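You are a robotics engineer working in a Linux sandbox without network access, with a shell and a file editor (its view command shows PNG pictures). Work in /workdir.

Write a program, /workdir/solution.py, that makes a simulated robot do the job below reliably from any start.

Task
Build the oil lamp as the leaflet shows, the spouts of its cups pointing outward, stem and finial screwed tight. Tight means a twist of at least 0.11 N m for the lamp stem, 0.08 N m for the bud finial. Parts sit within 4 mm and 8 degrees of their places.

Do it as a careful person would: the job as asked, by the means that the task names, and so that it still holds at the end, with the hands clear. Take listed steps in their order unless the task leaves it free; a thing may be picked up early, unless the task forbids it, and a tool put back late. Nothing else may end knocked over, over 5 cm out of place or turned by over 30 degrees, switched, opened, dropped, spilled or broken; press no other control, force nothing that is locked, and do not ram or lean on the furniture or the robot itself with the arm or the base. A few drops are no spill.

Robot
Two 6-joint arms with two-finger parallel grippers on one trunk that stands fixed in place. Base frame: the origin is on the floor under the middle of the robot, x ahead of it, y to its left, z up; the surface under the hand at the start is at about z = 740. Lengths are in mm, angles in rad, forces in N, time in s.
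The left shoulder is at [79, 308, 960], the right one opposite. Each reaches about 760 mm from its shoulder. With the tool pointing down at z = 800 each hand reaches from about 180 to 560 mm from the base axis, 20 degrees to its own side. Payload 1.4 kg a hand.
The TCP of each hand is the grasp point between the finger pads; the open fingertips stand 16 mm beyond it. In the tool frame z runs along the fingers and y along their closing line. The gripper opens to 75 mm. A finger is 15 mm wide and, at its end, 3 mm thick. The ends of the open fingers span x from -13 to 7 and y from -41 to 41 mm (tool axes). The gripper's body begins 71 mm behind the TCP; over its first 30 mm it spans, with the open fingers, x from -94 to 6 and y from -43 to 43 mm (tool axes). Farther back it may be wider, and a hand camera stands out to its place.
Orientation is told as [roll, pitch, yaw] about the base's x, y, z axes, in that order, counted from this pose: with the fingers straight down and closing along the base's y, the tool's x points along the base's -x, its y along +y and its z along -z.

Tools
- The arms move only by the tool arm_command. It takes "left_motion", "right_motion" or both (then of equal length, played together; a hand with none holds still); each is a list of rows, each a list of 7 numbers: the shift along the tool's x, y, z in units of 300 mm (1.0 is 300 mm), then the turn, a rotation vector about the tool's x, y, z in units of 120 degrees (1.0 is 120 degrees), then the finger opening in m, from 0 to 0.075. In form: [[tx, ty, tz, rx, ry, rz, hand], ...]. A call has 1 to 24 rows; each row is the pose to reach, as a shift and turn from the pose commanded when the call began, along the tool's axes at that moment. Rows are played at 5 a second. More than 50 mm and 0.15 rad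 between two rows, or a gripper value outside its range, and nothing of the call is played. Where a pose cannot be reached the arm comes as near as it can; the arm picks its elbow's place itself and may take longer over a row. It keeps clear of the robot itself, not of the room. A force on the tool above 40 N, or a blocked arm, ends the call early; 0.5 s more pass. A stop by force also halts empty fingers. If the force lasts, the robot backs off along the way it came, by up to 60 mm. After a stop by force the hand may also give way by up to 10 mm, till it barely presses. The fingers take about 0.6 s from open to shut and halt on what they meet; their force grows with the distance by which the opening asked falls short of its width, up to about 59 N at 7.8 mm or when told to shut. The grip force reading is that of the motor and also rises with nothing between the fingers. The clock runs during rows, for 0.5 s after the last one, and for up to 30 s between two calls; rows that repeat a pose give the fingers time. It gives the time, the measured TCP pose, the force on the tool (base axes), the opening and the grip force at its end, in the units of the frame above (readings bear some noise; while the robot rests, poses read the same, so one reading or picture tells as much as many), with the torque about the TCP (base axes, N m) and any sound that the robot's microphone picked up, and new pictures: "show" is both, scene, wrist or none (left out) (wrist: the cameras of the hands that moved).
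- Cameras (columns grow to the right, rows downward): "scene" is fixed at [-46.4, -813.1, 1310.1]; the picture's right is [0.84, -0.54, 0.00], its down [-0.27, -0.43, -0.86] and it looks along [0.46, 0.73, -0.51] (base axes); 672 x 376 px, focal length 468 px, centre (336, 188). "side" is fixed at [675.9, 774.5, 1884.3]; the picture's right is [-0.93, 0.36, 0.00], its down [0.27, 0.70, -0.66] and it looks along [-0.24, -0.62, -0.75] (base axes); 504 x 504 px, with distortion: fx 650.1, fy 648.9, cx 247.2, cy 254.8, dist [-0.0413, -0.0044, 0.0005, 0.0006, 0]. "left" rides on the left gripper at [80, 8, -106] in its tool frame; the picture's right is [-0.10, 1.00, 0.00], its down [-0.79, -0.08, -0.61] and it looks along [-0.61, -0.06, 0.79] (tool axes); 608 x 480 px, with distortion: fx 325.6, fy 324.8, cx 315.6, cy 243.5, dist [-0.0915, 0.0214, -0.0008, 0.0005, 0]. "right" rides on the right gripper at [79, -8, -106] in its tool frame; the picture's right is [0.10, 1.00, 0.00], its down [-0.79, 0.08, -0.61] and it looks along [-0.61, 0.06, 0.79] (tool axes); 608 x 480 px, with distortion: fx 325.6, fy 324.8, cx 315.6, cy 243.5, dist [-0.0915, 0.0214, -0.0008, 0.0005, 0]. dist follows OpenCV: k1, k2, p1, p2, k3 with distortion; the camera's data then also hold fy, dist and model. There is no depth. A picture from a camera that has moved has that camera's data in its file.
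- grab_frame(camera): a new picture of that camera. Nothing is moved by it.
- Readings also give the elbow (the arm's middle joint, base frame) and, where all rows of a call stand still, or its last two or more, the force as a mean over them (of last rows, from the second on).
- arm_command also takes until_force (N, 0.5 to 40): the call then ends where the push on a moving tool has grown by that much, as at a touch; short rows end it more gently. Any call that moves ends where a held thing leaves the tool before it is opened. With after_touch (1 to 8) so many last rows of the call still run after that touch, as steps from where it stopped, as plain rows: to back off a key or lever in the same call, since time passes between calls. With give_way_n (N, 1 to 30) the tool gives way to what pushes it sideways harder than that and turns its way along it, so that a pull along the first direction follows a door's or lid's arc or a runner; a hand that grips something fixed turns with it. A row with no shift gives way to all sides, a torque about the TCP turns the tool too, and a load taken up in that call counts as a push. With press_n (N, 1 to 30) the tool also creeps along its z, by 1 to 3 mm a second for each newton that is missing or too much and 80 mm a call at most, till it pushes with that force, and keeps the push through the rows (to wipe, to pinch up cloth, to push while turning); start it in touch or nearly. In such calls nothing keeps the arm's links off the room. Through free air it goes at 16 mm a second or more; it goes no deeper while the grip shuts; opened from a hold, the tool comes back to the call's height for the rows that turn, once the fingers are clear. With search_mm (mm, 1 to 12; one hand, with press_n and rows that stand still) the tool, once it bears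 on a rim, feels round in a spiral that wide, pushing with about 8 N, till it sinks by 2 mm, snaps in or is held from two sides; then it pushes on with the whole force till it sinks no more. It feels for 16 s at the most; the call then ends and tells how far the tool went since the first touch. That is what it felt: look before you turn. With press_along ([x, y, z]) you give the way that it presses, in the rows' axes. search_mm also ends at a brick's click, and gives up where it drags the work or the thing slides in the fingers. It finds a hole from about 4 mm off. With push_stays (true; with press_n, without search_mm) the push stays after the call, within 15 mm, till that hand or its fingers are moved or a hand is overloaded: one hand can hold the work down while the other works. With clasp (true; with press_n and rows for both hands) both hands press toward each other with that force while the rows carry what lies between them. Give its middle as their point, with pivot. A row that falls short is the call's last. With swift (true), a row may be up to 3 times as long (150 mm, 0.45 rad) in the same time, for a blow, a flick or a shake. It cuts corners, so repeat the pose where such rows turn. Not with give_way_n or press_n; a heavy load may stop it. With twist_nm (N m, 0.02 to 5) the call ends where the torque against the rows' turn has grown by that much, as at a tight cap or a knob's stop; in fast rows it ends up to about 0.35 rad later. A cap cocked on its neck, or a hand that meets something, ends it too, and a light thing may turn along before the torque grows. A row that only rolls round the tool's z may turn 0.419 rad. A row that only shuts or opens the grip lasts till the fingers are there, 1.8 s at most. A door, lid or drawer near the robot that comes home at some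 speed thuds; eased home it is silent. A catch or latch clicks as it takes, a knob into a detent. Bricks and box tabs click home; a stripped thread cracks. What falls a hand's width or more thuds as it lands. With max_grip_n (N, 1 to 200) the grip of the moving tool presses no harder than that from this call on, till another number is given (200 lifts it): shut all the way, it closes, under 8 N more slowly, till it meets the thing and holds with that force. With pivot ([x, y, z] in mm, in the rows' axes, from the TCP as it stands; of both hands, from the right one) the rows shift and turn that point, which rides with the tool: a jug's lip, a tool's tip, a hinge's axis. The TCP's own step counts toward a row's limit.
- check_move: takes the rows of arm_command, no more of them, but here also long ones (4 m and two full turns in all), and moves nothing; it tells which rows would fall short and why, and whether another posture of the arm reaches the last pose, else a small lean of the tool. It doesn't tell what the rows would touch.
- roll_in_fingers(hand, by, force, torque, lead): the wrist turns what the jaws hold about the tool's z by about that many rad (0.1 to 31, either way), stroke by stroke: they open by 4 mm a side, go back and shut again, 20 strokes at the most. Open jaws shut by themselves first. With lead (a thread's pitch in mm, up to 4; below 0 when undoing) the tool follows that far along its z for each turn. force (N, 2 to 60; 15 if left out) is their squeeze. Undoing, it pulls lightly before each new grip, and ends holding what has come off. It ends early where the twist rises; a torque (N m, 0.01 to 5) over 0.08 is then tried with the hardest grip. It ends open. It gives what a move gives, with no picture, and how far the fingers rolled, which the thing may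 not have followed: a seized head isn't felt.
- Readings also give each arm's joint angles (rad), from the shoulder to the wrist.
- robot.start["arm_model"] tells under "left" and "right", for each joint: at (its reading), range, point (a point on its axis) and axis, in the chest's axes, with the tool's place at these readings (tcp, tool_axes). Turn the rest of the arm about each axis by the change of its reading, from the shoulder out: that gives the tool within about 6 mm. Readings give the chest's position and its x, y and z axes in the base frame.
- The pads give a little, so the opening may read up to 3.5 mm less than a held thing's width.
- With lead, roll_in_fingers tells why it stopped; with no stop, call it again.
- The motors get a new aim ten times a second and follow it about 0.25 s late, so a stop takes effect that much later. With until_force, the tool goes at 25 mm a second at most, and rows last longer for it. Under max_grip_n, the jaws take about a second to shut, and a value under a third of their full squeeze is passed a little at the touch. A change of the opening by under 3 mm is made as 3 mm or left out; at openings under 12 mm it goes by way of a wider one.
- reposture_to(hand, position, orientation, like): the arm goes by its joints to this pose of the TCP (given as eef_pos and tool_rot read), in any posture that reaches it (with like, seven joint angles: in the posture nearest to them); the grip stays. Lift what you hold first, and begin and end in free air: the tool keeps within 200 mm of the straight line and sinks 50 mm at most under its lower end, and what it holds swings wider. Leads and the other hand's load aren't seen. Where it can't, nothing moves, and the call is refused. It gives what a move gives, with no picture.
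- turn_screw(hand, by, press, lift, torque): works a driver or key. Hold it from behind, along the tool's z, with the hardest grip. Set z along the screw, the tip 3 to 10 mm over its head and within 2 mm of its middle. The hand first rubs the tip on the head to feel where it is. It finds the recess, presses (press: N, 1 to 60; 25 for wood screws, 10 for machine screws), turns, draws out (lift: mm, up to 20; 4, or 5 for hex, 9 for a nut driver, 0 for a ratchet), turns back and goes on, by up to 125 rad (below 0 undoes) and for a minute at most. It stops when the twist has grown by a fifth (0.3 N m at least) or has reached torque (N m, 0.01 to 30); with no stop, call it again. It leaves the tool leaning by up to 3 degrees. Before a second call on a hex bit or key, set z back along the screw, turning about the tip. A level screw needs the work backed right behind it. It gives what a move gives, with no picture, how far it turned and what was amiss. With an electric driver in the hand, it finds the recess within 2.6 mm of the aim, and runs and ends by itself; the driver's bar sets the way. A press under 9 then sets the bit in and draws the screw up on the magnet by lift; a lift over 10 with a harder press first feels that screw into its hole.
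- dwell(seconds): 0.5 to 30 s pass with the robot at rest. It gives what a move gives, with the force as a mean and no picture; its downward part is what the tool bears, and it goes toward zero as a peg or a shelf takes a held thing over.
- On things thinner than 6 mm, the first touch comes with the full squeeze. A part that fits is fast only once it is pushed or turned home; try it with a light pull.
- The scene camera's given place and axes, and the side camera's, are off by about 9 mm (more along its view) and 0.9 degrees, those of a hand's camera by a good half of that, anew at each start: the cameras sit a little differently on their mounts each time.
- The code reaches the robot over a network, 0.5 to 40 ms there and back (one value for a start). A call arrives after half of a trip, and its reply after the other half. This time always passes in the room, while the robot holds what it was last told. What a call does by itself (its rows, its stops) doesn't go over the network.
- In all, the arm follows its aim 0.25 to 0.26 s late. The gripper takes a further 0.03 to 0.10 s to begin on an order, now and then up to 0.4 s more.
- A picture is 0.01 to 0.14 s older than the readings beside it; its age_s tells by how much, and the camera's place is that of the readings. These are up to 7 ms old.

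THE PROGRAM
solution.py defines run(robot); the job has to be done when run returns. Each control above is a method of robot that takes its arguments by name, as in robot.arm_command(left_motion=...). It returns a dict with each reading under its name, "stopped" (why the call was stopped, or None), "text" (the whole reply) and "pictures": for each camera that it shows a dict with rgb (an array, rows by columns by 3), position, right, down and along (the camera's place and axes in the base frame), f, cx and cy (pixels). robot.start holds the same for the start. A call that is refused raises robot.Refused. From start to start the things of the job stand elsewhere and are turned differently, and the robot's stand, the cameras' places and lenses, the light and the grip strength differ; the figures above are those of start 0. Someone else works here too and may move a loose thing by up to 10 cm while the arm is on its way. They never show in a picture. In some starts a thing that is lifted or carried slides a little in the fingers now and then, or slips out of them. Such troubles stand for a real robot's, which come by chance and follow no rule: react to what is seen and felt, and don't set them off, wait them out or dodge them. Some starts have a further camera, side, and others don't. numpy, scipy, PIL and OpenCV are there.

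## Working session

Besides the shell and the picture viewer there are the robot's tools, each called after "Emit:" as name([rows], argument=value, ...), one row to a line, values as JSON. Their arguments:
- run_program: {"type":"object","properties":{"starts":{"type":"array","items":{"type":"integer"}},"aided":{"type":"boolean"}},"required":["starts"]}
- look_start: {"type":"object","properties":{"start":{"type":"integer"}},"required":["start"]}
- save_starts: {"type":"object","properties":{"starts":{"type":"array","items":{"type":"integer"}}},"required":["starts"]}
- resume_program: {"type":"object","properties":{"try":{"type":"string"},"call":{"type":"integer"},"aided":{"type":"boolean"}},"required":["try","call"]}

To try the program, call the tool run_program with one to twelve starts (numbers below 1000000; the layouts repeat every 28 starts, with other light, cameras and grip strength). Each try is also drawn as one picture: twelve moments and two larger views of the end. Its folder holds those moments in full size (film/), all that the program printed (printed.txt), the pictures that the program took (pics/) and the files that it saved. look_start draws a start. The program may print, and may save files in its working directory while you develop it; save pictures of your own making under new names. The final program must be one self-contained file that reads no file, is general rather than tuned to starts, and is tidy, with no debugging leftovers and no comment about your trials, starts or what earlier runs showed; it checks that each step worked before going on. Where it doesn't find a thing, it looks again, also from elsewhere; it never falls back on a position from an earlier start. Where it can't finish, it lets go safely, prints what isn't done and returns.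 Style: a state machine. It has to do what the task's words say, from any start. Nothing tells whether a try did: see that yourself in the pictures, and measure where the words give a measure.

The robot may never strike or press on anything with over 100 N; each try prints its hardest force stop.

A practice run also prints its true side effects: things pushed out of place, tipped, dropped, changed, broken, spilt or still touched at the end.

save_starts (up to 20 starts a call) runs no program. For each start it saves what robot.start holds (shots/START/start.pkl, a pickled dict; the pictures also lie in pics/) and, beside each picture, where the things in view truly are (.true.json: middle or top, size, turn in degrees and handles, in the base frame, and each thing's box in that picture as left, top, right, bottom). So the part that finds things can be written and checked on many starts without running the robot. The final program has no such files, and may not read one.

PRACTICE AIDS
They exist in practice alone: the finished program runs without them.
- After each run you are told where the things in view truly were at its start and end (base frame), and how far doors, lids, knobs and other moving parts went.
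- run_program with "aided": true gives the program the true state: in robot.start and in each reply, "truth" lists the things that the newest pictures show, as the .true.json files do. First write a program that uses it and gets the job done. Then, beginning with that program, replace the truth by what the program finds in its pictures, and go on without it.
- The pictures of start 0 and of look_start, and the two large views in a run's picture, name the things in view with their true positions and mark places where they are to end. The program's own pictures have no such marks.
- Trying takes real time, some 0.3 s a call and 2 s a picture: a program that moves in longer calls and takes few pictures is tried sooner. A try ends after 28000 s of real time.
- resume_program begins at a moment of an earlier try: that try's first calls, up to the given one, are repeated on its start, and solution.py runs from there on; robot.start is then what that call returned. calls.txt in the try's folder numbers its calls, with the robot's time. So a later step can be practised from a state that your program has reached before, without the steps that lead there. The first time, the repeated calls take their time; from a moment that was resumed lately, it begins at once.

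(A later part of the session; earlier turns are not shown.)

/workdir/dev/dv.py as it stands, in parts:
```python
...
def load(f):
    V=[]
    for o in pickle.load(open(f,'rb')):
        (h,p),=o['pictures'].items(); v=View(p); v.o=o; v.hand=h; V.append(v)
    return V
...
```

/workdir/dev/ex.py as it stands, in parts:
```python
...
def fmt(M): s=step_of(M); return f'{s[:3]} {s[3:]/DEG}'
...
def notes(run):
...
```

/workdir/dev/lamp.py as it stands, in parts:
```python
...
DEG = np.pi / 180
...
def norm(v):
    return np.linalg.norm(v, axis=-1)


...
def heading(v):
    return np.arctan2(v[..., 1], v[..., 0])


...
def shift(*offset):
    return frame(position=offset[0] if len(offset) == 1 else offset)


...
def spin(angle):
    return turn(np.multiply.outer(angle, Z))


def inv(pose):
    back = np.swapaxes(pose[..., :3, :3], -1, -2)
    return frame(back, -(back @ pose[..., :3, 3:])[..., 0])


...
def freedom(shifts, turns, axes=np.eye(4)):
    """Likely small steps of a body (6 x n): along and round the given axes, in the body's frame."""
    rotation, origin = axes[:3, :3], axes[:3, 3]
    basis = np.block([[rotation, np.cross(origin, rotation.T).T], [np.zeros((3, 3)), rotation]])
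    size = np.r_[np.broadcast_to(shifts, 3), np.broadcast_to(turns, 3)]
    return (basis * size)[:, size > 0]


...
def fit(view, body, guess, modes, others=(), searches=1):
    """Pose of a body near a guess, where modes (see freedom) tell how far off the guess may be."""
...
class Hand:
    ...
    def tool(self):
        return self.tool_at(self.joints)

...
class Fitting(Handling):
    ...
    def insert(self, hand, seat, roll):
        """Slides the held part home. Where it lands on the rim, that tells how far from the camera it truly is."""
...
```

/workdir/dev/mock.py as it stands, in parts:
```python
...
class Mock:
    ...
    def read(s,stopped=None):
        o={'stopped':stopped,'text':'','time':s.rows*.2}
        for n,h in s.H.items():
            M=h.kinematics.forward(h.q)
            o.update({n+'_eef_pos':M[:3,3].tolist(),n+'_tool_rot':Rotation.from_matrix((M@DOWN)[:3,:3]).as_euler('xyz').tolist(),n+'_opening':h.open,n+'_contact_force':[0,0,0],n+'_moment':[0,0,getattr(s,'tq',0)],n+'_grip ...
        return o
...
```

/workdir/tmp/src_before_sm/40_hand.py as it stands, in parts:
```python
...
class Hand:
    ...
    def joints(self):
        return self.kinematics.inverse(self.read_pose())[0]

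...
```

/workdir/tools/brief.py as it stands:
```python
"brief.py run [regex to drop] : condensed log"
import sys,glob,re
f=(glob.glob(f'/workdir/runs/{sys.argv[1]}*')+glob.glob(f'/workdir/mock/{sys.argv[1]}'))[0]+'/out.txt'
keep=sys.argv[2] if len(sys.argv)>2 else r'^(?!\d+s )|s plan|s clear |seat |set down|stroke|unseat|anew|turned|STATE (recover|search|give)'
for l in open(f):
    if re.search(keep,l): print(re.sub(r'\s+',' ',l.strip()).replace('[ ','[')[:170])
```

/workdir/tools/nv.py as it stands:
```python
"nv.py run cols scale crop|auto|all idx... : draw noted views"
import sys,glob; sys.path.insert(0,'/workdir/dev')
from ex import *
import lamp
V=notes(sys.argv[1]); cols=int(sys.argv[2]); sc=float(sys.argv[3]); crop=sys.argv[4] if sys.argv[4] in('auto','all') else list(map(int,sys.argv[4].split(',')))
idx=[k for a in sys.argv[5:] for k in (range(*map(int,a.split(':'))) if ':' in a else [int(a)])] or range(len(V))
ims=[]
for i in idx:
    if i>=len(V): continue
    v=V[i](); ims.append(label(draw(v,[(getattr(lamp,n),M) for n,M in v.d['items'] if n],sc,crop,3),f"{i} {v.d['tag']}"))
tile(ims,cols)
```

```bash
cd /workdir; for s in 250 243 225 227 230 232 234 239; do echo "== $s"; python tools/brief.py 050_start$s '^(?!\d+s )' | cut -c1-150; grep -E "s screwed" runs/050_start$s/out.txt | awk '{print $3, $(NF-3)}' | tr '\n' ';' | cut -c1-300; echo; done
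```

```text
== 250
pick: the arm is not where it was
pick: the cup is not where it was
pick: the cup is not where it was
The lamp is built.
REAL 1278.7461972236633 RSS 288
3.52 0.05];3.00 0.05];2.47 0.09];1.95 0.08];1.29 0.08];0.78 0.05];0.33 0.52];5.15 0.08];5.17 0.04];4.92 0.05];4.63 0.03];4.28 0.05];3.90 0.05];3.32 0.07];3.03 0.04];2.74 0.06];2.37 0.06];2.06 0.05];1.60 0.05];1.12 0.02];0.82 0.05];0.45 0.06];0.09 0.16];-0.41 0.34];-0.56 0.34];-0.68 0.36];

== 243
The lamp is built.
REAL 992.0902147293091 RSS 276
3.13 0.02];2.70 0.06];2.06 0.07];1.53 0.05];0.90 0.05];0.29 0.08];-0.36 0.56];5.32 0.03];4.77 0.02];4.37 0.07];3.90 0.09];3.32 0.02];2.97 0.02];2.56 0.03];2.05 0.08];1.63 0.06];0.97 0.06];0.53 0.08];0.07 0.09];-0.41 0.05];0.10 0.37];

== 225
The lamp is built.
REAL 890.5544559955597 RSS 298
3.29 0.03];2.64 0.05];2.14 0.05];1.54 0.08];1.00 0.05];0.31 0.06];-0.01 0.56];5.29 0.07];4.95 0.05];4.43 0.01];4.16 0.03];3.79 0.07];3.11 0.08];2.81 0.04];2.39 0.05];1.81 0.0];1.32 0.07];0.81 0.02];0.11 0.05];-0.06 0.05];-0.11 0.25];-0.39 0.44];

== 227
The lamp is built.
REAL 937.5559117794037 RSS 293
3.32 0.07];2.57 0.1];2.06 0.08];1.51 0.05];0.80 0.07];0.28 0.07];-0.10 0.53];5.56 0.06];5.16 0.05];4.82 0.07];4.53 0.07];4.05 0.08];3.56 0.07];3.13 0.09];2.86 0.06];2.34 0.04];1.98 0.09];1.38 0.06];1.08 0.06];0.45 0.06];0.75 0.4];

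== 230
The lamp is built.
REAL 1001.0326824188232 RSS 276
3.13 0.08];2.71 0.07];2.22 0.07];1.71 0.06];1.17 0.06];0.72 0.07];0.25 0.54];5.06 0.04];4.64 0.04];4.24 0.06];3.94 0.08];3.47 0.07];3.07 0.07];2.74 0.06];2.30 0.06];1.88 0.05];1.45 0.06];0.96 0.04];0.54 0.06];0.16 0.06];-0.18 0.05];-0.32 0.28];-0.22 0.22];-0.29 0.5];

== 232
The lamp is built.
REAL 1000.7197480201721 RSS 318
3.78 0.07];3.22 0.07];2.78 0.02];2.02 0.09];1.52 0.03];1.08 0.06];0.46 0.44];5.41 0.06];5.33 0.04];5.20 0.05];4.88 0.04];4.59 0.08];4.13 0.03];3.79 0.08];3.47 0.05];3.18 0.04];2.75 0.05];2.36 0.03];2.00 0.1];1.68 0.06];1.34 0.04];1.04 0.07];0.66 0.1];0.09 0.43];

== 234
pick: stopped in row 7 (right hand): the arm was blocked; the commanded pose is now the measured one
The lamp is built.
REAL 1068.9417023658752 RSS 287
3.38 0.06];2.97 0.04];2.44 0.11];1.64 0.07];1.13 0.1];0.48 0.05];-0.06 0.59];5.64 0.08];5.33 0.1];5.02 0.06];4.82 0.06];4.59 0.08];4.21 0.05];3.80 0.09];3.39 0.07];3.19 0.08];2.76 0.06];2.39 0.08];2.08 0.09];1.69 0.08];1.33 0.08];1.05 0.05];0.66 0.07];0.78 0.37];

== 239
mount: stopped in row 5 (left hand): the held thing left the tool; the commanded pose is now the measured one
the cup has fallen
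pick: the finial is not where it was
The lamp is built.
REAL 985.2665088176727 RSS 302
2.71 0.08];2.29 0.05];1.67 0.1];0.96 0.03];0.52 0.08];0.02 0.07];-0.44 0.56];5.51 0.06];5.03 0.05];4.64 0.04];4.50 0.03];4.23 0.05];3.48 0.04];3.46 0.08];2.68 0.03];1.78 0.05];1.44 0.03];0.95 0.06];0.69 0.06];0.30 0.04];0.05 0.37];
```

```bash
cd /workdir; python - <<'E'
import glob,re,numpy as np
for d in sorted(glob.glob('runs/04[5-9]*')+glob.glob('runs/05*')):
    try: L=open(d+'/out.txt').read()
    except: continue
    out=[]
    for blk in L.split('STATE tighten')[1:]:
        blk=blk.split('STATE')[0]
        R=re.findall(r's screwed (\S+) \[[^\]]*\]\[([^\]]*)\] \[([^\]]*)\]',blk)
        ms=[(float(h),float(t.split()[2]),float(m.split(',')[2])) for h,t,m in R]
        out.append(' '.join(f'{m:.2f}'+(f'({t:.0f}°)' if abs(t)>3 else '') for h,t,m in ms if m>0.13 or abs(t)>3))
    print(d[5:],' | '.join(out))
E
```

```text
046_start114 
046_start116 0.33 0.50 | 0.38
046_start118 
046_start120 0.52 | 0.32 0.44
046_start121 0.47 | 0.17 0.40
046_start122 0.49(-4°) | 0.43
046_start123 0.44(-3°) | 0.39
046_start125 0.40(-5°) | 0.22 0.39
046_start126 0.57 | 0.41
046_start134 
047_start142 0.48(-4°)
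047_start143 
047_start146 0.41 | 0.28 0.42
047_start157 0.49(-5°) | 0.24 0.38
047_start158 0.56 | 
047_start162 0.52 | 0.43
047_start163 
047_start164 0.53 | 0.49
048_start168 
048_start170 0.53 | 0.48
048_start171 0.43 | 0.40
048_start175 0.49 | 0.38
048_start183 0.49 | 0.39
048_start186 0.48 | 0.32 0.33 0.28 0.38
048_start187 
048_start191 0.54(-9°) | 0.33 0.45
049_start196 0.42 | 0.25 0.38
049_start201 0.55 | 0.28 0.43
049_start208 0.46(-4°) | 0.46
049_start215 
049_start216 0.50 | 0.34 0.46
049_start217 0.57(-11°) | 0.46
049_start222 0.58
049_start223 0.56 | 0.38
050_start225 0.56(-3°) | 0.25 0.44
050_start227 0.53 | 0.40
050_start230 0.54 | 0.28 0.22 0.50
050_start232 0.44 | 0.43
050_start234 0.59(-4°) | 0.37
050_start239 0.56 | 0.37
050_start243 0.56(-3°) | 0.37
050_start250 0.52(-11°) | 0.16 0.34 0.34 0.36
```

```bash
cd /workdir; grep -B12 -A6 "arm was blocked" runs/050_start234/out.txt | cut -c1-200; echo; grep -B5 "not where it was" runs/050_start250/out.txt | cut -c1-200
```

```text
75s fitted#174 collar 0 0.57 203 [ 0.39 0.85 -0.5 ][ 0.09 0.1 -0.07]
75s STATE choose
75s STATE plan
76s plan stem [363.67 233.86 760.46] right False 0.00 2.07 0.00 0.03 0
76s STATE pick
77s examine#175 stem 0.27 [-2.99 1.78 4.65][ 1.94 1.57 -0.06]
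77s retilt#176 stem 0.27 0.25 [360.31 227.39 761.96] 95.70 -121.75
78s retilt#177 stem 0.52 0.53 [367.15 236.29 769.37] 93.55 -120.47
78s anew#178 stem 0.52 [367.76 237.33 768.94] 93.68
79s refind#179 stem 0.50 166 [-0.06 2.05 1.76][ 0.07 -0.19 0. ]
79s at grasp [-0.42 -0.28 1.33][ 0.06 -0.29 0.1 ] [-4.2, -5.9, 1.4]
79s grip 22.00
pick: stopped in row 7 (right hand): the arm was blocked; the commanded pose is now the measured one
79s STATE recover
80s lamp#180 0.52 995 [ 1.87 -0.78 -0.58][ -0.  -0.31 -72.57]
80s     moving [ 0.53 -0.25 -0.04][ 0.01 -0.01 -0.23]
82s lamp#181 0.54 1010 [-2.15 -1.02 -0.74][0.1 0.07 0.48]
82s fitted#182 collar 0 0.57 126 [0.01 0.33 0.23][-0.15 -0.3  0.03]
82s STATE lay_down

53s STATE plan
54s plan arm [555.43 210.77 776.63] left True 0.00 3.10 0.67 0.48 0
54s STATE pick
55s examine#126 arm 0.01 [-4.09 -1.03 -1.61][ 0.08 -0.31 2.1 ]
55s retilt#127 arm 0.01 0.01 [551.59 211.38 774.58] 5.28 -72.36
pick: the arm is not where it was
--
79s STATE plan
79s plan cup [420.91 260.05 762.41] left True 0.00 0.17 0.00 0.00 0
79s STATE pick
80s examine#229 cup 0.01 [ -4.52 -11.44  0.74][-0.  -0.35 0.68]
81s retilt#230 cup 0.01 0.03 [418.76 278.71 767.58] 50.57 18.33
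pick: the cup is not where it was
--
146s plan cup [ 594.74 -267.57  758.67] right False 0.00 3.21 7.59 0.00 0.04
146s STATE pick
146s     moving [ 0.1  1.28 -2.05][-0.19 0.01 0.04]
146s examine#390 cup 0.61 [-3.73 -0.72 0.84][-1.51 -0.32 0.44]
146s refind#391 cup 0.08 101 [ 0.29 -0.36 0.51][-0.22 0.38 -0.13]
pick: the cup is not where it was
```

```bash
cd /workdir; python tools/nv.py 050_start234 2 1.0 0,0,608,400 175 178 179 180; grep -n "blocked" -r runs/04[4-9]*/out.txt runs/05*/out.txt | cut -c1-160; python - <<'E'
import sys; sys.path.insert(0,'dev')
from ex import *
N=notes('050_start234')
for k in (175,179,180): v=N[k](); print(k,v.joints,v.tool[:3,3],v.tool[:3,2])
E
```

```text
runs/047_start163/out.txt:70:survey: stopped in row 7 (right hand): the arm was blocked; the commanded pose is now the measured one
runs/050_start234/out.txt:517:pick: stopped in row 7 (right hand): the arm was blocked; the commanded pose is now the measured one
175 [ 1.11  0.89  1.43 -0.05  1.63  0.08] [350.78 215.41 795.44] [ 0.35  0.61 -0.71]
179 [ 1.1   0.97  1.33 -0.05  1.63  0.08] [365.11 232.7  787.88] [ 0.36  0.62 -0.69]
180 [ 0.82 -0.18  2.18  0.38  1.63  0.09] [317.7  -60.1  951.43] [ 0.45  0.42 -0.79]
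```

View /workdir/tmp/a.png

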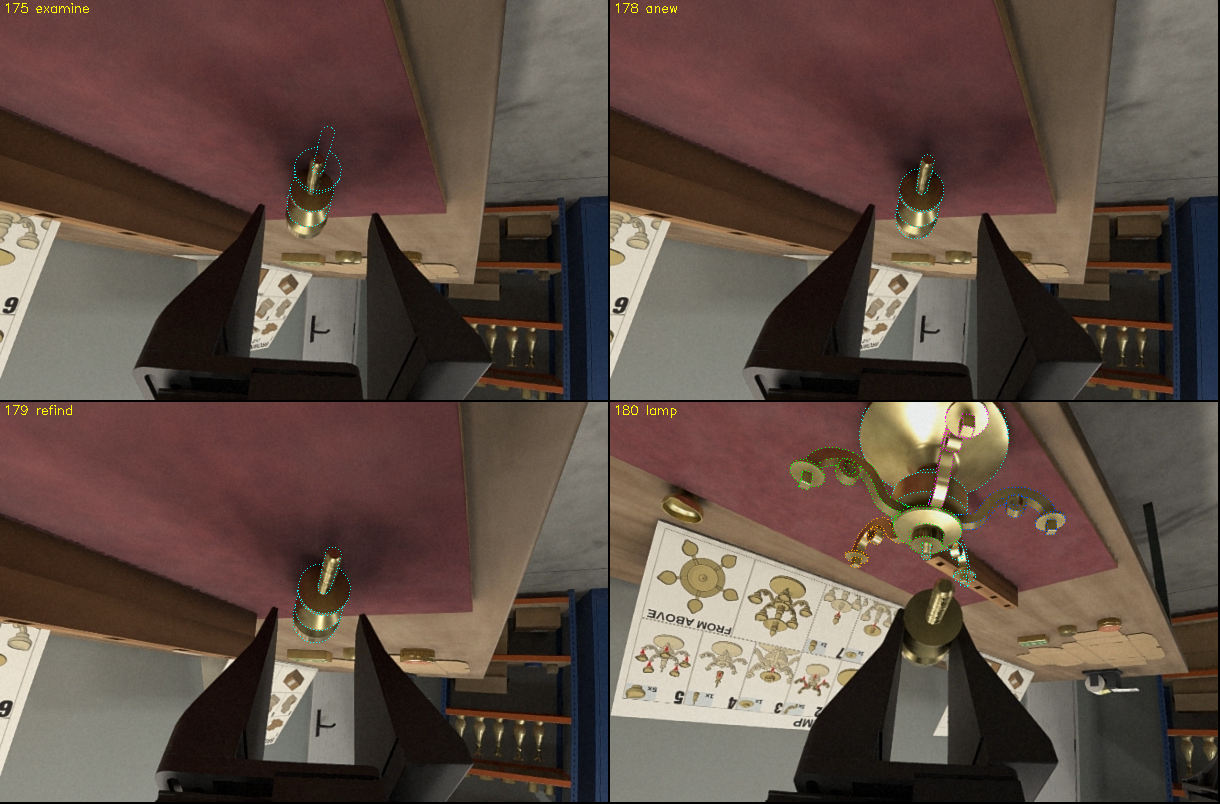

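```bash
cd /workdir; python tools/nv.py 050_start250 2 1.0 0,0,608,400 389 390 391 392; grep -A14 "refind#391" runs/050_start250/out.txt | cut -c1-170; grep -E "s (plan|set down|clear)" runs/050_start250/out.txt | cut -c1-150
```

```text
146s refind#391 cup 0.08 101 [ 0.29 -0.36 0.51][-0.22 0.38 -0.13]
pick: the cup is not where it was
146s STATE recover
146s     moving [-0.12 -0.53 0.19][-0.03 -0.13 -0.37]
148s lamp#392 0.11 1483 [ 2.61 8.35 -1.96][ 0.23  0.04 -10.41]
148s     moving [ 0.15 -0.43 -0.17][0.18 0.08 0.25]
149s lamp?#393 0.49 1370
149s site [430.3   40.62 749.  ] [430.3   40.62 749.  ] 0.89 0.89
149s     moving [ 0.56 -0.28 -0.03][-0.04 0.17 -0.33]
151s lamp#394 0.49 1473 [-1.23 0.32 1.11][0.19 0.44 0.76]
151s fitted#395 cup 0 0.12 86 [0.08 0.6 0.1 ][-0.31 -0.5  0.01]
151s fitted#396 cup 3 0.77 109 [ 0.34 0.04 -0.23][-0.23 1.52 -0.19]
151s spout [  0.   -18.55 -21.94  -7.77]
151s fitted#397 cup 1 0.54 122 [0.07 0.11 0.21][-0.17 -1.08 0.67]
151s spout [  0.   -22.41 -17.99 -11.15]
35s clear cup [378.16  43.32 762.71] 0.00 inf 2.02
36s set down cup left [420.43 263.45 749.  ] 0.00 0.14 47
38s clear stem [383.08 174.86 760.57] 0.00 5.12 4.12
42s set down stem left [479.14 283.07 762.58] 92.70 3.08 56
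44s plan arm [562.98 163.41 779.25] left True 0.00 0.40 0.00 0.18 0
45s plan arm [554.24 294.36 778.39] left True 0.00 0.61 0.00 0.18 0
48s plan arm [562.57 204.92 779.71] left True 0.00 0.77 0.00 0.18 0
49s plan arm [554.74 336.47 778.03] left True 0.00 0.93 0.00 0.18 0
52s plan arm [555.43 210.77 776.63] left True 72.00 4.14 0.67 2.50 0
54s plan arm [555.43 210.77 776.63] left True 0.00 3.10 0.67 0.48 0
60s plan arm [554.73 252.24 776.59] left True 18.00 3.92 0.36 0.47 0
61s plan arm [554.73 252.24 776.59] left True 0.00 2.65 0.49 0.44 0
65s plan collar [473.3  184.6  756.21] left True 0.00 0.50 0.00 0.00 0
66s plan stem [458.   324.78 759.04] left True 0.00 1.60 0.00 0.09 0
77s plan cup [ 416.72 -391.35  751.61] right True 0.00 0.08 0.00 0.00 0
79s plan cup [420.91 260.05 762.41] left True 0.00 0.17 0.00 0.00 0
87s plan cup [414.37 307.37 769.27] left True 0.00 1.50 0.00 0.00 0
105s plan cup [643.54 -99.9  763.12] right True 0.00 1.80 0.01 0.00 0
107s plan cup [ 687.56 -353.08  753.43] right False 0.00 3.09 inf 0.00 0.11
114s plan cup [ 686.96 -356.09  750.24] right False 0.00 3.00 0.13 0.00 0.01
122s plan cup [ 692.87 -360.15  747.23] right False 0.00 3.00 0.85 0.00 0.01
128s set down cup right [ 568.05 -305.26  754.19] 28.92 3.81 60
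130s plan cup [ 573.76 -310.32  757.96] right True 0.00 0.28 0.00 0.00 0
133s plan cup [ 704.05 -193.03  754.76] right False 0.00 3.34 inf 0.00 0.20
134s set down cup right [ 593.91 -254.95  758.9 ] 63.18 11.21 60
137s plan cup [ 593.18 -266.86  761.81] right False 0.00 3.15 7.50 0.00 0.04
143s plan cup [ 597.62 -267.27  760.47] right False 0.00 3.27 3.98 0.00 0.18
146s plan cup [ 594.74 -267.57  758.67] right False 0.00 3.21 7.59 0.00 0.04
153s plan cup [ 598.58 -267.99  759.37] right False 0.00 3.28 7.67 0.00 0.19
155s plan cup [ 590.69 -269.93  757.88] right False 0.00 3.01 3.57 0.00 0.04
161s set down cup right [ 427.94 -230.87  749.  ] 0.00 1.58 60
161s plan cup [ 432.62 -230.66  759.98] right True 0.00 1.78 0.01 0.00 0
163s plan dish [ 514.73 -158.02  764.87] right True 0.00 0.83 0.00 0.37 0
167s plan finial [ 495.9  -256.24  756.73] right False 0.00 3.51 0.00 0.50 0.03
170s set down finial right [ 521.06 -256.18  760.  ] 90.00 1.68 79
170s plan finial [ 524.04 -276.42  756.64] right True 0.00 1.59 0.01 0.50 0
```

View /workdir/tmp/a.png

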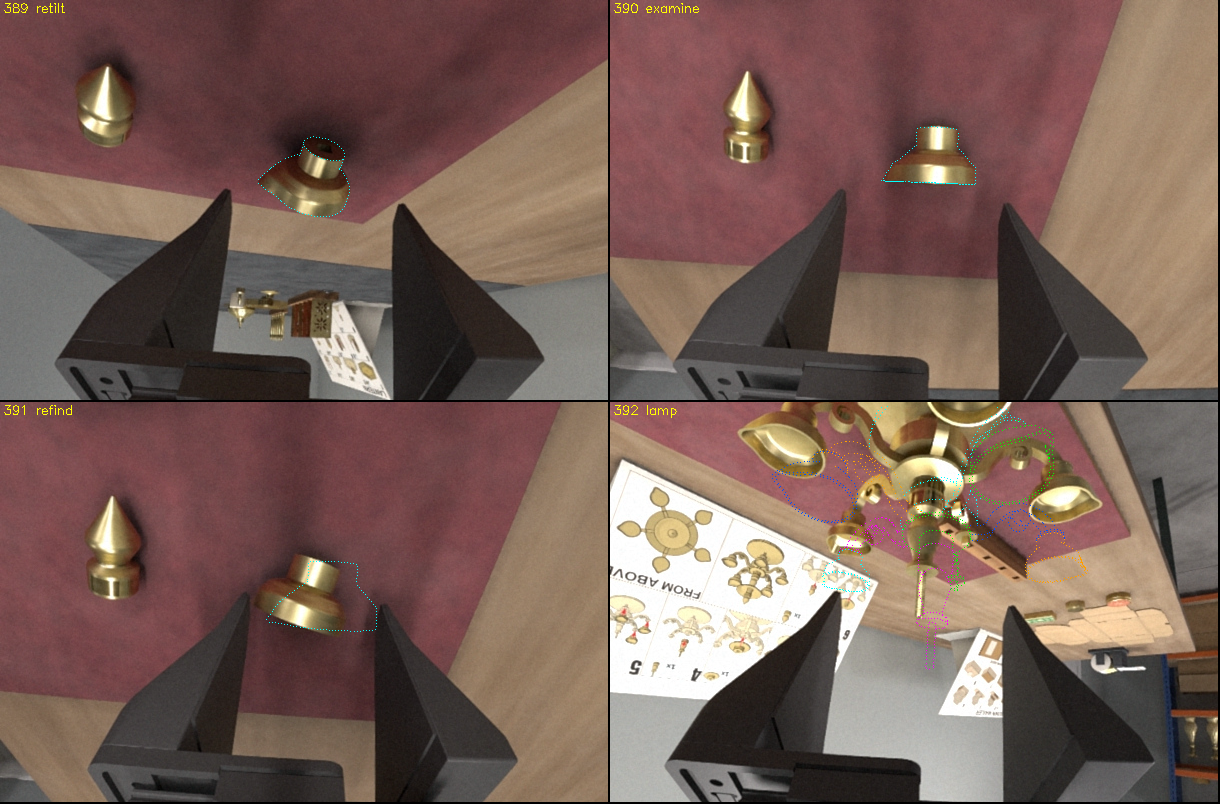

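```bash
cd /workdir; python - <<'E'
import sys; sys.path.insert(0,'dev')
from ex import *
N=notes('050_start250')
last=None
for k,n in enumerate(N):
    v=n()
    for s,M in v.d['items']:
        if s=='BASE' and v.d['tag'] in('lamp','sight','lamp?'):
            p=M[:3,3]
            if last is None or norm(p-last)>6: print(k,v.d['tag'],p.round(1),round(heading(M[:3,0])/DEG,1), 'right' if v.joints[0]>0 else 'left')
            last=p
E
grep -n -A12 "plan cup \[ 573.76" runs/050_start250/out.txt | cut -c1-150 | head -50
```

```text
0 lamp? [543.3  21.4 775.1] -0.5 right
66 lamp [530.3   1.3 748.8] 0.4 right
67 lamp [428.4  43.  750. ] 2.0 right
392 lamp [423.2  47.4 749.3] 60.1 right
393 lamp? [430.   40.  749.5] 70.3 right
432 lamp [434.5  37.7 750.3] 70.5 right
947:130s plan cup [ 573.76 -310.32  757.96] right True 0.00 0.28 0.00 0.00 0
948-130s STATE pick
949-130s examine#364 cup 0.69 [-2.14 0.44 -1.69][-0.8 -0.06 -0.3 ]
950-130s refind#365 cup 0.63 224 [-0.02 1.71 -0.53][ 0.01 -0.15 -0.01]
951-130s at grasp [1.06 1.64 2.26][-0.07 -0.  0.35] [0.4, -0.9, 1.9]
952-130s grip 39.90
953-131s held#366 0.53 0.53 254 [-0.56 -0.05 0.8 ][-0.32 0.07 0.42]
954-131s STATE mount
955-131s seat cup right 2 0.08 0.00 10.70
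956-131s held#367 0.41 0.41 252 [-0.01 -0.03 0.16][-0.3  0.06 -0.44]
957-131s lamp#368 0.43 912 [-0.24 0.64 0.16][ 0.33 0.15 -1.02]
958-131s fitted#369 arm 2 0.46 102 [ 0.19 0.43 -0.31][0.3 2.02 0.98]
959-131s fitted#370 arm 2 0.55 58 [ 0.22 0.22 -0.28][-0.08 1.71 1.19]
```

```bash
cd /workdir; python - <<'E'
import sys; sys.path.insert(0,'dev')
from ex import *
import lamp
N=notes('050_start250')
v=N[392](); items=[(getattr(lamp,n),M) for n,M in v.d['items'] if n]; B=items[0][1]
body=[(s,inv(B)@M) for s,M in items]
print(v.joints, v.tool[:3,3])
for k in range(380,393):
    u=N[k]()
    if u.d['tag']=='lamp': print(k,u.d['items'][0][1][:3,3],heading(u.d['items'][0][1][:3,0])/DEG)
T=N[394]().d['items'][0][1]
for d in (2,6,6,10,15):
    f=fit(v,body,T,freedom([d,d,1],[.004,.004,.012*d],shift(0,0,70)),searches=2); print(d,round(f.score,2),fmt(inv(T)@f.pose))
for d in (6,10,15):
    f=fit(v,body,T,freedom([d,d,d],[.01,.01,.012*d],shift(0,0,70)),searches=3); print(d,round(f.score,2),fmt(inv(T)@f.pose))
E
```

```text
[0.8  0.06 1.97 0.36 1.62 0.06] [363.35 -23.12 945.9 ]
392 [423.17  47.4  749.3 ] 60.14385827403512
2 0.1 [ 1.23 -1.75  0.99] [-0.08  0.12  1.84]
6 0.12 [-3.6  -4.5  -0.77] [-0.03 -0.11  6.28]
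6 0.12 [-3.57 -4.56 -0.82] [-0.01 -0.09  6.31]
10 0.12 [-3.75 -4.37 -0.77] [-0.   -0.07  6.37]
15 0.11 [ -1.47 -12.04  -0.4 ] [-0.01  0.13  0.08]
6 0.13 [-1.88 -5.76 -2.19] [-0.12  0.26  6.22]
10 0.13 [-2.05 -5.59 -2.14] [-0.08  0.3   6.23]
15 0.13 [-2.07 -5.58 -2.17] [-0.07  0.32  6.22]
```

```bash
cd /workdir; python - <<'E'
import sys; sys.path.insert(0,'dev')
from ex import *
import lamp
N=notes('050_start250')
v=N[392](); items=[(getattr(lamp,n),M) for n,M in v.d['items'] if n]; B=items[0][1]
body=[(s,inv(B)@M) for s,M in items]
T=N[394]().d['items'][0][1]
R=[]
for dx in (-40,-20,0,20,40):
  for dy in (-40,-20,0,20,40):
    for a in (0,36):
      f=fit(v,body,shift(dx,dy,0)@T@spin(a*DEG),freedom([8,8,3],[.01,.01,.2],shift(0,0,70)),searches=2); R.append((f.score,fmt(inv(T)@f.pose),f.pose[:3,3]))
for r in sorted(R,key=lambda r:-r[0])[:4]: print(r)
print([ (k,N[k]().d['tag'],N[k]().tool[:3,3].round()) for k in range(388,396)])
E
grep -n -B3 -A22 "plan cup \[ 593.18" runs/050_start250/out.txt | cut -c1-150 | head -60
```

```text
(np.float64(0.17979653383172972), '[-40.53  24.35  -4.08] [ 1.06 -0.35 -2.45]', array([393.37,   9.13, 746.42]))
(np.float64(0.14098457031215267), '[-19.18 -50.84   2.41] [ 0.45  0.44 -1.76]', array([471.46,   4.94, 752.49]))
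(np.float64(0.1405933527063977), '[25.61 29.34  0.91] [-0.26 -0.28 33.69]', array([410.16,  73.33, 750.92]))
(np.float64(0.14057817585992588), '[-18.36 -53.48   2.17] [-0.27  0.3  45.24]', array([474.22,   4.86, 752.23]))
[(388, 'examine', array([ 591., -241.,  801.])), (389, 'retilt', array([ 591., -241.,  801.])), (390, 'examine', array([ 597., -276.,  814.])), (391, 'refind', array([ 596., -275.,  781.])), (392, 'lamp', array([363., -23., 946.])), (393, 'lamp?', array([356.,  21., 939.])), (394, 'lamp', array([414.,  21., 934.])), (395, 'fitted', array([414.,  21., 934.]))]
991-135s examine#384 cup 0.59 [-0.18 -0.16 0.29][ 1.34 0.66 -0.28]
992-135s STATE choose
993-135s STATE plan
994:137s plan cup [ 593.18 -266.86  761.81] right False 0.00 3.15 7.50 0.00 0.04
995-137s STATE pick
996-137s examine#385 cup 0.55 [-4.24 2.11 -0.12][ -0.94 -0.45 -14.57]
997-138s retilt#386 cup 0.55 0.57 [ 597.4  -267.36  760.35] 62.91 -86.94
998-141s anew#387 cup 0.57 [ 597.5  -267.31  760.41] 62.91
999-141s replan [-1.07 6.68 2.55][13.09 0.32 6.48] 0.14 inf
1000-141s STATE choose
1001-141s STATE plan
1002-143s plan cup [ 597.62 -267.27  760.47] right False 0.00 3.27 3.98 0.00 0.18
1003-143s STATE pick
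1004-143s examine#388 cup 0.54 [ 2.38 1.6 -0.84][ 0.24 -0.91 149.49]
1005-144s retilt#389 cup 0.54 0.60 [ 594.74 -267.57  758.67] 61.22 -87.43
1006-144s replan [ 1.98 -4.95 0.46][-14.38 -4.48  2.18] 0.00 1.63
1007-144s STATE choose
1008-144s STATE plan
1009-146s plan cup [ 594.74 -267.57  758.67] right False 0.00 3.21 7.59 0.00 0.04
1010-146s STATE pick
1011-146s     moving [ 0.1  1.28 -2.05][-0.19 0.01 0.04]
1012-146s examine#390 cup 0.61 [-3.73 -0.72 0.84][-1.51 -0.32 0.44]
1013-146s refind#391 cup 0.08 101 [ 0.29 -0.36 0.51][-0.22 0.38 -0.13]
1014-pick: the cup is not where it was
1015-146s STATE recover
1016-146s     moving [-0.12 -0.53 0.19][-0.03 -0.13 -0.37]
```

```bash
cd /workdir; python tools/nv.py 050_start250 2 1.0 0,0,608,480 392 393 394 368
```

```text
(no output)
```

View /workdir/tmp/a.png

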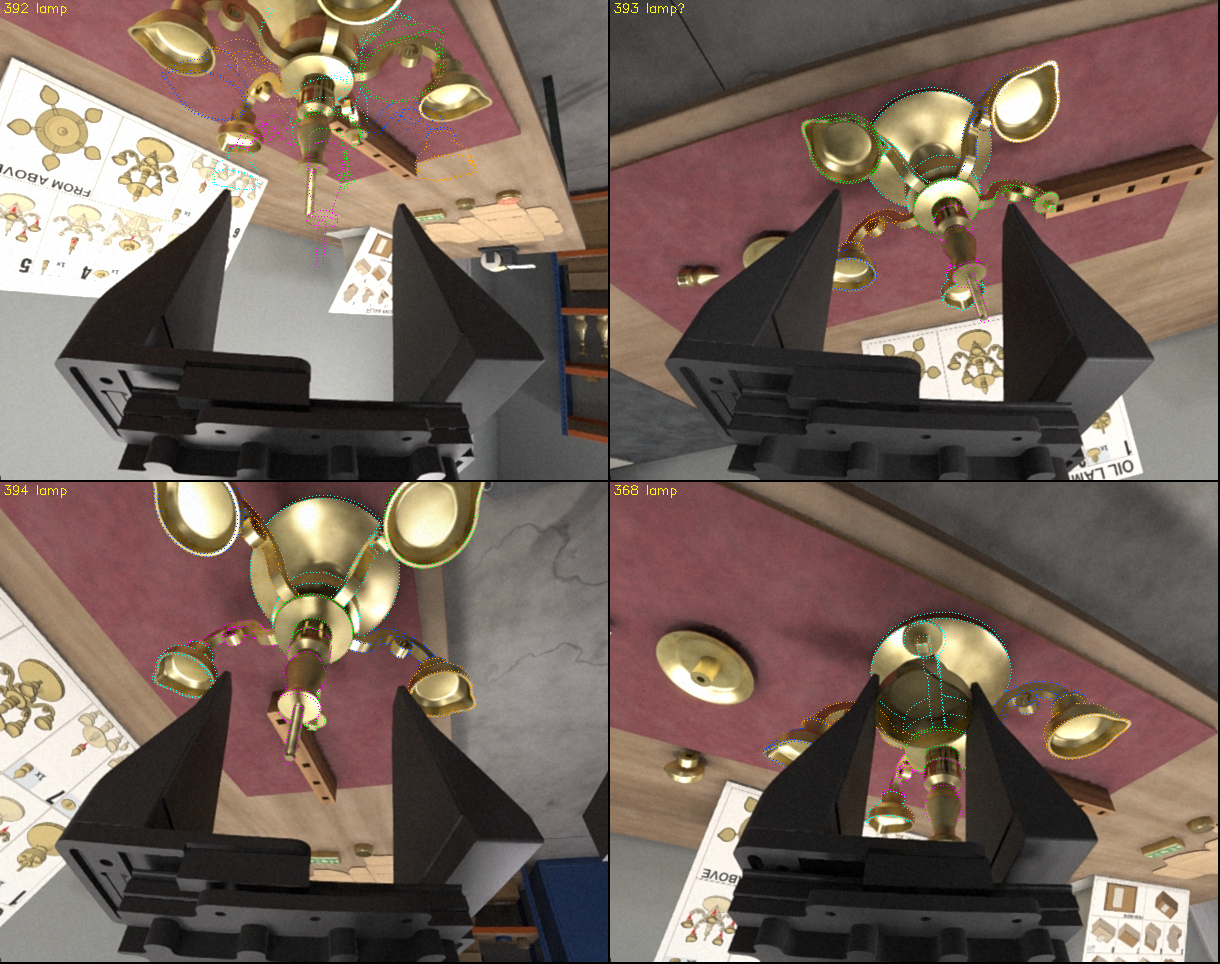

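```bash
cd /workdir; python - <<'E'
import sys,glob,json; sys.path.insert(0,'dev')
from ex import *
N=notes('050_start250'); v=N[392]()
fs=sorted(glob.glob('runs/050_start250/pics/*right*.json'))
print(len(fs),fs[:2])
D=[(f,json.load(open(f))) for f in fs]
k=min(range(len(D)),key=lambda i:norm(np.array(D[i][1]['position'])-v.given[:3,3]))
for f,d in D[k-3:k+4]: print(f,d['position'],np.round(d['along'],3),d.get('age_s'))
E
```

```text
118 ['runs/050_start250/pics/000_right.json', 'runs/050_start250/pics/006_right.json']
runs/050_start250/pics/978_right.json [580.3, -192.9, 927.9] [ 0.14 -0.63 -0.77] 0.112
runs/050_start250/pics/980_right.json [579.7, -193.8, 896.4] [ 0.13 -0.61 -0.78] 0.099
runs/050_start250/pics/984_right.json [258.7, -98.2, 986.9] [ 0.7   0.7  -0.16] 0.101
runs/050_start250/pics/985_right.json [259.1, -98.2, 987.0] [ 0.7   0.7  -0.15] 0.101
runs/050_start250/pics/987_right.json [247.6, 38.0, 1037.0] [ 0.77  0.02 -0.64] 0.098
runs/050_start250/pics/988_right.json [247.7, 38.3, 1037.0] [ 0.77  0.01 -0.64] 0.099
runs/050_start250/pics/990_right.json [357.4, -53.0, 1024.6] [ 0.36  0.73 -0.59] 0.112
```

```bash
cd /workdir; python - <<'E'
import cv2,numpy as np
a,b=[cv2.imread(f'runs/050_start250/pics/{k}_right.png') for k in (984,985)]
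print(cv2.phaseCorrelate(a[:200,:,1].astype(np.float32),b[:200,:,1].astype(np.float32)))
E
sed -n '978,990p' runs/050_start250/calls.txt; python - <<'E'
import sys; sys.path.insert(0,'/workdir/dev')
from ex import *
N=notes('050_start250'); v=N[392](); print(v.pose[:3,3],v.pose[:3,2],v.given[:3,3],v.given[:3,2])
v=N[393](); print(v.pose[:3,3],v.pose[:3,2],v.given[:3,3],v.given[:3,2])
L=[]
with open('/workdir/runs/050_start250/moves.pkl','rb') as f:
    while True:
        try: L.append(pickle.load(f))
        except EOFError: break
for m in L:
    if abs(m[3]-N[392]().joints).max()<0.05: print(m[0],m[1],m[2][-1],m[3])
E
grep errors runs/050_start250/out.txt | cut -c1-250
```

```text
((0.8984681069632643, 10.078109764488687), 0.23617954907226563)
978 1295.2 s arm_command
979 1296.1 s arm_command
980 1297.2 s arm_command
981 1297.3 s grab_frame
982 1299.0 s arm_command
983 1300.6 s arm_command
984 1300.7 s grab_frame
985 1302.0 s arm_command
986 1303.2 s arm_command
987 1305.1 s arm_command
988 1305.3 s grab_frame
989 1310.0 s arm_command
990 1310.2 s grab_frame
[ 276.71 -112.96  986.74] [ 0.66  0.7  -0.27] [259.1 -98.2 987. ] [ 0.7   0.7  -0.16]
[ 268.43   22.96 1036.19] [ 0.7  -0.02 -0.71] [ 247.7   38.3 1037. ] [ 0.76  0.01 -0.64]
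right [[-0.04  1.16  0.57  1.2   1.56  1.53]
 [ 0.8   0.07  1.98  0.35  1.62  0.06]] [0.81 0.04 1.99 0.34 1.63 0.05] [0.8  0.06 1.97 0.36 1.62 0.07]
7s errors right [-0.0, 0.82, -0.6, 6.76, -1.13, -1.29] [0.42 4.02 1.05][-0.07 -0.04 0.11] [ 0.04 -0.1   0.13  0.03] [ 0.   -0.    0.01] [528.98   3.37   0.94]
17s errors left [-0.51, 0.24, 0.51, 2.07, 1.55, 2.76] [3.5 3.66 5.07][-0.22 -0.36 -0.29] [ 0.01 -0.01  0.1  -0.02] [0.27 1.26 0.83] [530.13   1.03   0.41]
```

```bash
cd /workdir; python - <<'E'
import cv2,numpy as np,json
ims=[cv2.imread(f'runs/050_start250/pics/{k}_right.png')[:380] for k in (984,985)]
cv2.imwrite('tmp/a.png',np.hstack(ims))
for k in (984,985): print({a:b for a,b in json.load(open(f'runs/050_start250/pics/{k}_right.json')).items() if a in('position','down','along','age_s','time')})
E
grep -c grab_frame runs/050_start250/calls.txt; ls runs/050_start250/pics | grep -c png; grep -n "reposture\|grab" runs/050_start250/calls.txt | awk -F: '$1>1010 && $1<1075' | tr '\n' ';' | cut -c1-1500
```

```text
{'position': [258.7, -98.2, 986.9], 'down': [0.0684, 0.1527, 0.9859], 'along': [0.698, 0.6987, -0.1566], 'age_s': 0.101}
{'position': [259.1, -98.2, 987.0], 'down': [0.0663, 0.1526, 0.9861], 'along': [0.6974, 0.6997, -0.1551], 'age_s': 0.101}
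365
369
1018:1018 1339.0 s grab_frame;1022:1022 1342.1 s grab_frame;1030:1030 1349.2 s grab_frame;1035:1035 1356.0 s grab_frame;1039:1039 1360.3 s grab_frame;1041:1041 1365.8 s grab_frame;1043:1043 1368.2 s grab_frame;1048:1048 1373.8 s grab_frame;1050:1050 1380.5 s grab_frame;1051:1051 1380.7 s grab_frame;1055:1055 1386.7 s grab_frame;1057:1057 1389.6 s grab_frame;1059:1059 1391.3 s grab_frame;1064:1064 1396.9 s grab_frame;1067:1067 1403.8 s grab_frame;1070:1070 1406.7 s grab_frame;
```

View /workdir/tmp/a.png

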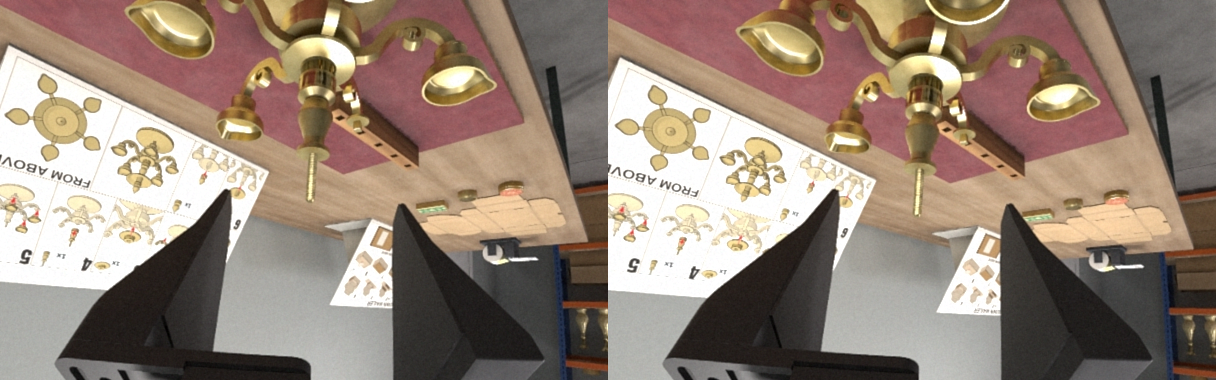

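```bash
cd /workdir; cat > tmp/settle.py <<'E'
import sys,glob,json,re,cv2,numpy as np
for run in sys.argv[1:]:
    out=[];n=0
    for side in('left','right'):
        fs={int(f.split('/')[-1].split('_')[0]):f for f in glob.glob(f'/workdir/runs/{run}/pics/*_{side}.json')}
        for k in sorted(fs):
            if k+1 in fs:
                a,b=[json.load(open(fs[j])) for j in(k,k+1)]
                ang=np.degrees(np.linalg.norm(np.subtract(a['along'],b['along']))); mm=np.linalg.norm(np.subtract(a['position'],b['position']))
                if ang>1.5 or mm>5: continue
                A,B=[cv2.imread(fs[j][:-4]+'png')[:185,:,1].astype(np.float32) for j in(k,k+1)]
                w=cv2.createHanningWindow(A.shape[::-1],cv2.CV_32F)
                (dx,dy),c=cv2.phaseCorrelate(A,B,w); n+=1
                if np.hypot(dx,dy)>2.5+ang*6+mm*1.2: out.append(f'{side[0]}{k}:({dx:.0f},{dy:.0f})c{c:.1f} a{ang:.1f} m{mm:.1f}')
    print(run,n,*out)
E
python tmp/settle.py $(ls runs | grep -E '^0(49|50)')
```

```text
049_start196 44
049_start201 61
049_start208 14 l229:(2,3)c0.5 a0.0 m0.4
049_start215 109
049_start216 66
049_start217 37
049_start222 47 r15:(6,-7)c1.0 a0.0 m0.4 r21:(-5,-6)c1.0 a0.1 m0.7 r86:(-7,-5)c1.0 a0.2 m1.7
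049_start223 70
050_start225 24
050_start227 29
050_start230 21 l75:(9,-6)c1.0 a0.1 m0.3 l608:(-3,-1)c0.4 a0.1 m0.3 r503:(-2,-3)c0.8 a0.0 m0.3
050_start232 23
050_start234 73 r87:(3,-1)c1.0 a0.0 m0.3
050_start239 34 l754:(4,-13)c0.5 a0.1 m0.2
050_start243 32 l56:(7,-6)c1.0 a0.1 m0.8 l57:(8,-7)c0.9 a0.0 m0.1
050_start250 61 l65:(10,-6)c1.1 a0.3 m1.5 l70:(-4,13)c0.8 a0.1 m0.6 r958:(1,-3)c0.6 a0.0 m0.1 r984:(-1,17)c0.5 a0.1 m0.4 r1026:(1,-4)c0.9 a0.0 m0.1
```

```bash
cd /workdir; for r in 050_start250 050_start243 049_start222 050_start230; do echo $r; grep -E "s (base#|errors)" runs/$r/out.txt | cut -c1-190; done
```

```text
050_start250
2s base#1 right 0.69 398 [ 4.87 6.83 22.2 ][ 3.08 -6.01 0.13]
3s base#2 right 0.70 456 [2.84 0.95 3.28][ 0.13 -0.29 -0.08]
4s base#3 right 0.70 383 [ 4.03 -4.21 3.57][ 0.91 0.03 -0.63]
4s base#4 right 0.70 378 [ 1.75 -3.21 2.07][ 0.04 -0.23 -0.43]
5s base#5 right 0.66 456 [6.09 1.22 5.09][ 0.67 -0.69 -0.21]
6s base#6 right 0.71 377 [-1.53 -0.04 0.35][ 0.05 -0.08 -0.13]
6s base#7 right 0.66 373 [ 0.82 -1.38 -0.25][-0.07 -0.07 -0.38]
7s errors right [-0.0, 0.82, -0.6, 6.76, -1.13, -1.29] [0.42 4.02 1.05][-0.07 -0.04 0.11] [ 0.04 -0.1   0.13  0.03] [ 0.   -0.    0.01] [528.98   3.37   0.94]
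8s base#8 left 0.68 483 [ -3.79 -17.38  7.02][-2.16 -1.87 -3.89]
10s base#9 left 0.67 457 [-0.45 -2.9  1.14][-0.48 0.1 -0.54]
12s base#10 left 0.70 375 [ 3.16 2.51 -1.01][-0.27 -0.2  0.3 ]
13s base#11 left 0.69 375 [-0.59 -0.05 -1.35][-0.2 -0.02 0.23]
14s base#12 left 0.69 377 [-1.55 -1.69 -0.73][-0.15 -0.09 -0.3 ]
15s base#13 left 0.66 385 [0.53 0.96 0.33][-0.25 -0.01 -0.04]
16s base#14 left 0.70 387 [ 0.67 -0.66 1.75][-0.2 -0.11 0.2 ]
17s errors left [-0.51, 0.24, 0.51, 2.07, 1.55, 2.76] [3.5 3.66 5.07][-0.22 -0.36 -0.29] [ 0.01 -0.01  0.1  -0.02] [0.27 1.26 0.83] [530.13   1.03   0.41]
050_start243
2s base#1 right 0.60 462 [-9.57 1.83 -0.54][-0.01 -0.26 0.8 ]
3s base#2 right 0.68 453 [ 1.25 -2.26 0.27][-0.65 0.13 -0.11]
4s base#3 right 0.68 457 [ 0.89 -1.73 -0.29][-0.1 -0.3  0.31]
4s base#4 right 0.72 375 [-1.67 -1.83 -0.63][-0.12 0.2 -0.3 ]
5s base#5 right 0.65 371 [-0.24 -0.7 -0.64][-0.16 0.06 -0.07]
5s base#6 right 0.69 461 [-0.19 -1.07 0. ][-0.05 -0.2 -0.29]
6s base#7 right 0.63 458 [0.27 0.73 0.55][ 0.2 -0.21 0.12]
6s errors right [0.0, 0.36, 0.34, -0.33, 0.08, 1.31] [-1.39 4.29 8.07][-0.35 -0.19 0.03] [-0.01  0.01  0.21  0.03] [0.   0.   0.49] [ 440.98 -371.17   27.52]
7s base#8 left 0.72 251 [-26.82 -22.53 31.59][-4.86 4.51 0.31]
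8s base#9 left 0.76 313 [-4.02 -6.29 4.88][-0.51 0.46 -1.84]
10s base#10 left 0.71 310 [ 0.13 -3.65 3.16][-0.55 0.12 -0.38]
11s base#11 left 0.72 259 [2.14 2.52 0.18][-0.03 0.57 -0.37]
12s base#12 left 0.69 306 [-1.07 -3.66 0.01][-0.34 0.37 -0.42]
13s base#13 left 0.72 257 [-0.9  0.17 1.83][-0.25 0.07 -0.23]
15s base#14 left 0.71 316 [ 3.61 -10.85 13.37][-1.57 0.1 -1.05]
16s errors left [0.13, 0.32, -0.78, 4.73, 2.21, -4.45] [-0.9  1.68 -2.88][-0.58 0.57 0.23] [ 0.08 -0.14  0.34  0.02] [-0.55  3.31  2.12] [ 441.45 -375.15   26.88]
049_start222
2s base#1 right 0.62 483 [ 5.08 0.42 19.52][ 2.75 -6.11 -0.57]
4s base#2 right 0.66 464 [-1.11 0.85 2.96][ 0.35 -0.33 0.12]
5s base#3 right 0.65 465 [21.08 13.54 22.1 ][ 2.44 -2.62 -0. ]
6s base#4 right 0.65 377 [8.41 3.78 7.37][ 1.2 -0.16 -0.06]
6s base#5 right 0.60 447 [-2.94 -2.49 -2.03][-0.11 0.7  0.13]
7s base#6 right 0.60 372 [-1.05 1.21 -1.14][0.09 0.19 0.14]
8s base#7 right 0.67 378 [ 1.42 -0.07 0.64][ 0.07 -0.08 -0.17]
8s errors right [-0.0, 0.27, -0.88, 7.58, -0.95, -0.19] [ 0.69 -4.61 1.08][ 0.19 -0.26 0.19] [ 0.04 -0.12  0.28 -0.05] [ 0.    0.   -0.46] [528.98   1.87  -0.25]
9s base#8 left 0.69 493 [ -3.02 -16.86  7.25][-2.32 -2.09 -3.1 ]
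12s base#9 left 0.72 452 [ 1.34 -2.37 1.78][-0.26 -0.26 -0.16]
14s base#10 left 0.71 452 [2.11 0.28 1.25][-0.34 0.27 0.05]
15s base#11 left 0.72 375 [ 0.24 0.5 -2.55][-0.24 0.12 0.3 ]
16s base#12 left 0.71 447 [-0.82 -0.1 -1.44][-0.15 0.1  0.21]
17s base#13 left 0.74 377 [ 0.67 -0.62 0.69][-0.12 -0.04 0.21]
18s base#14 left 0.67 460 [-1.71 -1.53 0.81][-0.2  0.3 -0.09]
19s errors left [-0.1, 0.07, 0.11, 2.68, 1.79, 3.29] [ 0.59 -0.67 10.27][-0.19 0.34 0.13] [ 0.   -0.01  0.16 -0.03] [ 0.19  1.41 -0.03] [528.22   0.56   0.1 ]
050_start230
2s base#1 right 0.70 466 [3.03 2.19 9.09][ 1.67 -2.53 0.35]
3s base#2 right 0.75 462 [ 3.51 -1.07 2.17][-0.02 -0.35 0.07]
4s base#3 right 0.74 383 [ 2.33 -3.63 0.33][ 0.34 0.12 -0.16]
4s base#4 right 0.73 373 [ 1.06 -1.91 -0.71][ 0.08 -0.25 -0.25]
5s base#5 right 0.74 449 [-0.24 0.68 -0.75][ 0.3 -0.05 0.22]
6s base#6 right 0.75 469 [-0.65 1.35 1.59][0.23 0.33 0.14]
6s base#7 right 0.73 378 [ 1.01 -0.77 0.81][ 0.33 -0.01 -0.17]
7s errors right [-0.0, 0.53, 0.24, 2.45, -0.74, -0.11] [-1.43 -2.95 7.02][-0.11 0.33 -0.34] [ 0.01 -0.02 -0.08  0.06] [ 0.   -0.    0.91] [524.45 103.15   1.99]
7s base#8 left 0.63 435 [ 12.31 -17.95  6.95][-2.35 -4.37 -3.99]
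9s base#9 left 0.67 377 [-0.14 -2.24 0.33][-0.69 0.03 -0.37]
11s base#10 left 0.66 377 [-1.2 -1.  -0.19][-0.25 0.06 -0.45]
12s base#11 left 0.65 390 [ 0.43 1.45 -0.34][-0.07 0.17 -0.35]
12s base#12 left 0.69 385 [ 0.27 -0.88 0.89][-0.07 -0.17 -0.18]
13s base#13 left 0.68 373 [-1.03 0.5 -1.77][-0.18 0.05 0.01]
14s base#14 left 0.69 376 [ 0.02 -0.53 -0.2 ][-0.3  0.12 0.08]
15s errors left [-0.15, 0.39, 0.23, 4.63, 1.15, 2.54] [ 0.6  1.6 -9.77][-0.4 -0.23 -0.65] [-0.02 -0.01  0.12 -0.01] [-0.3  -0.2   0.64] [528.39 102.05   1.18]
```

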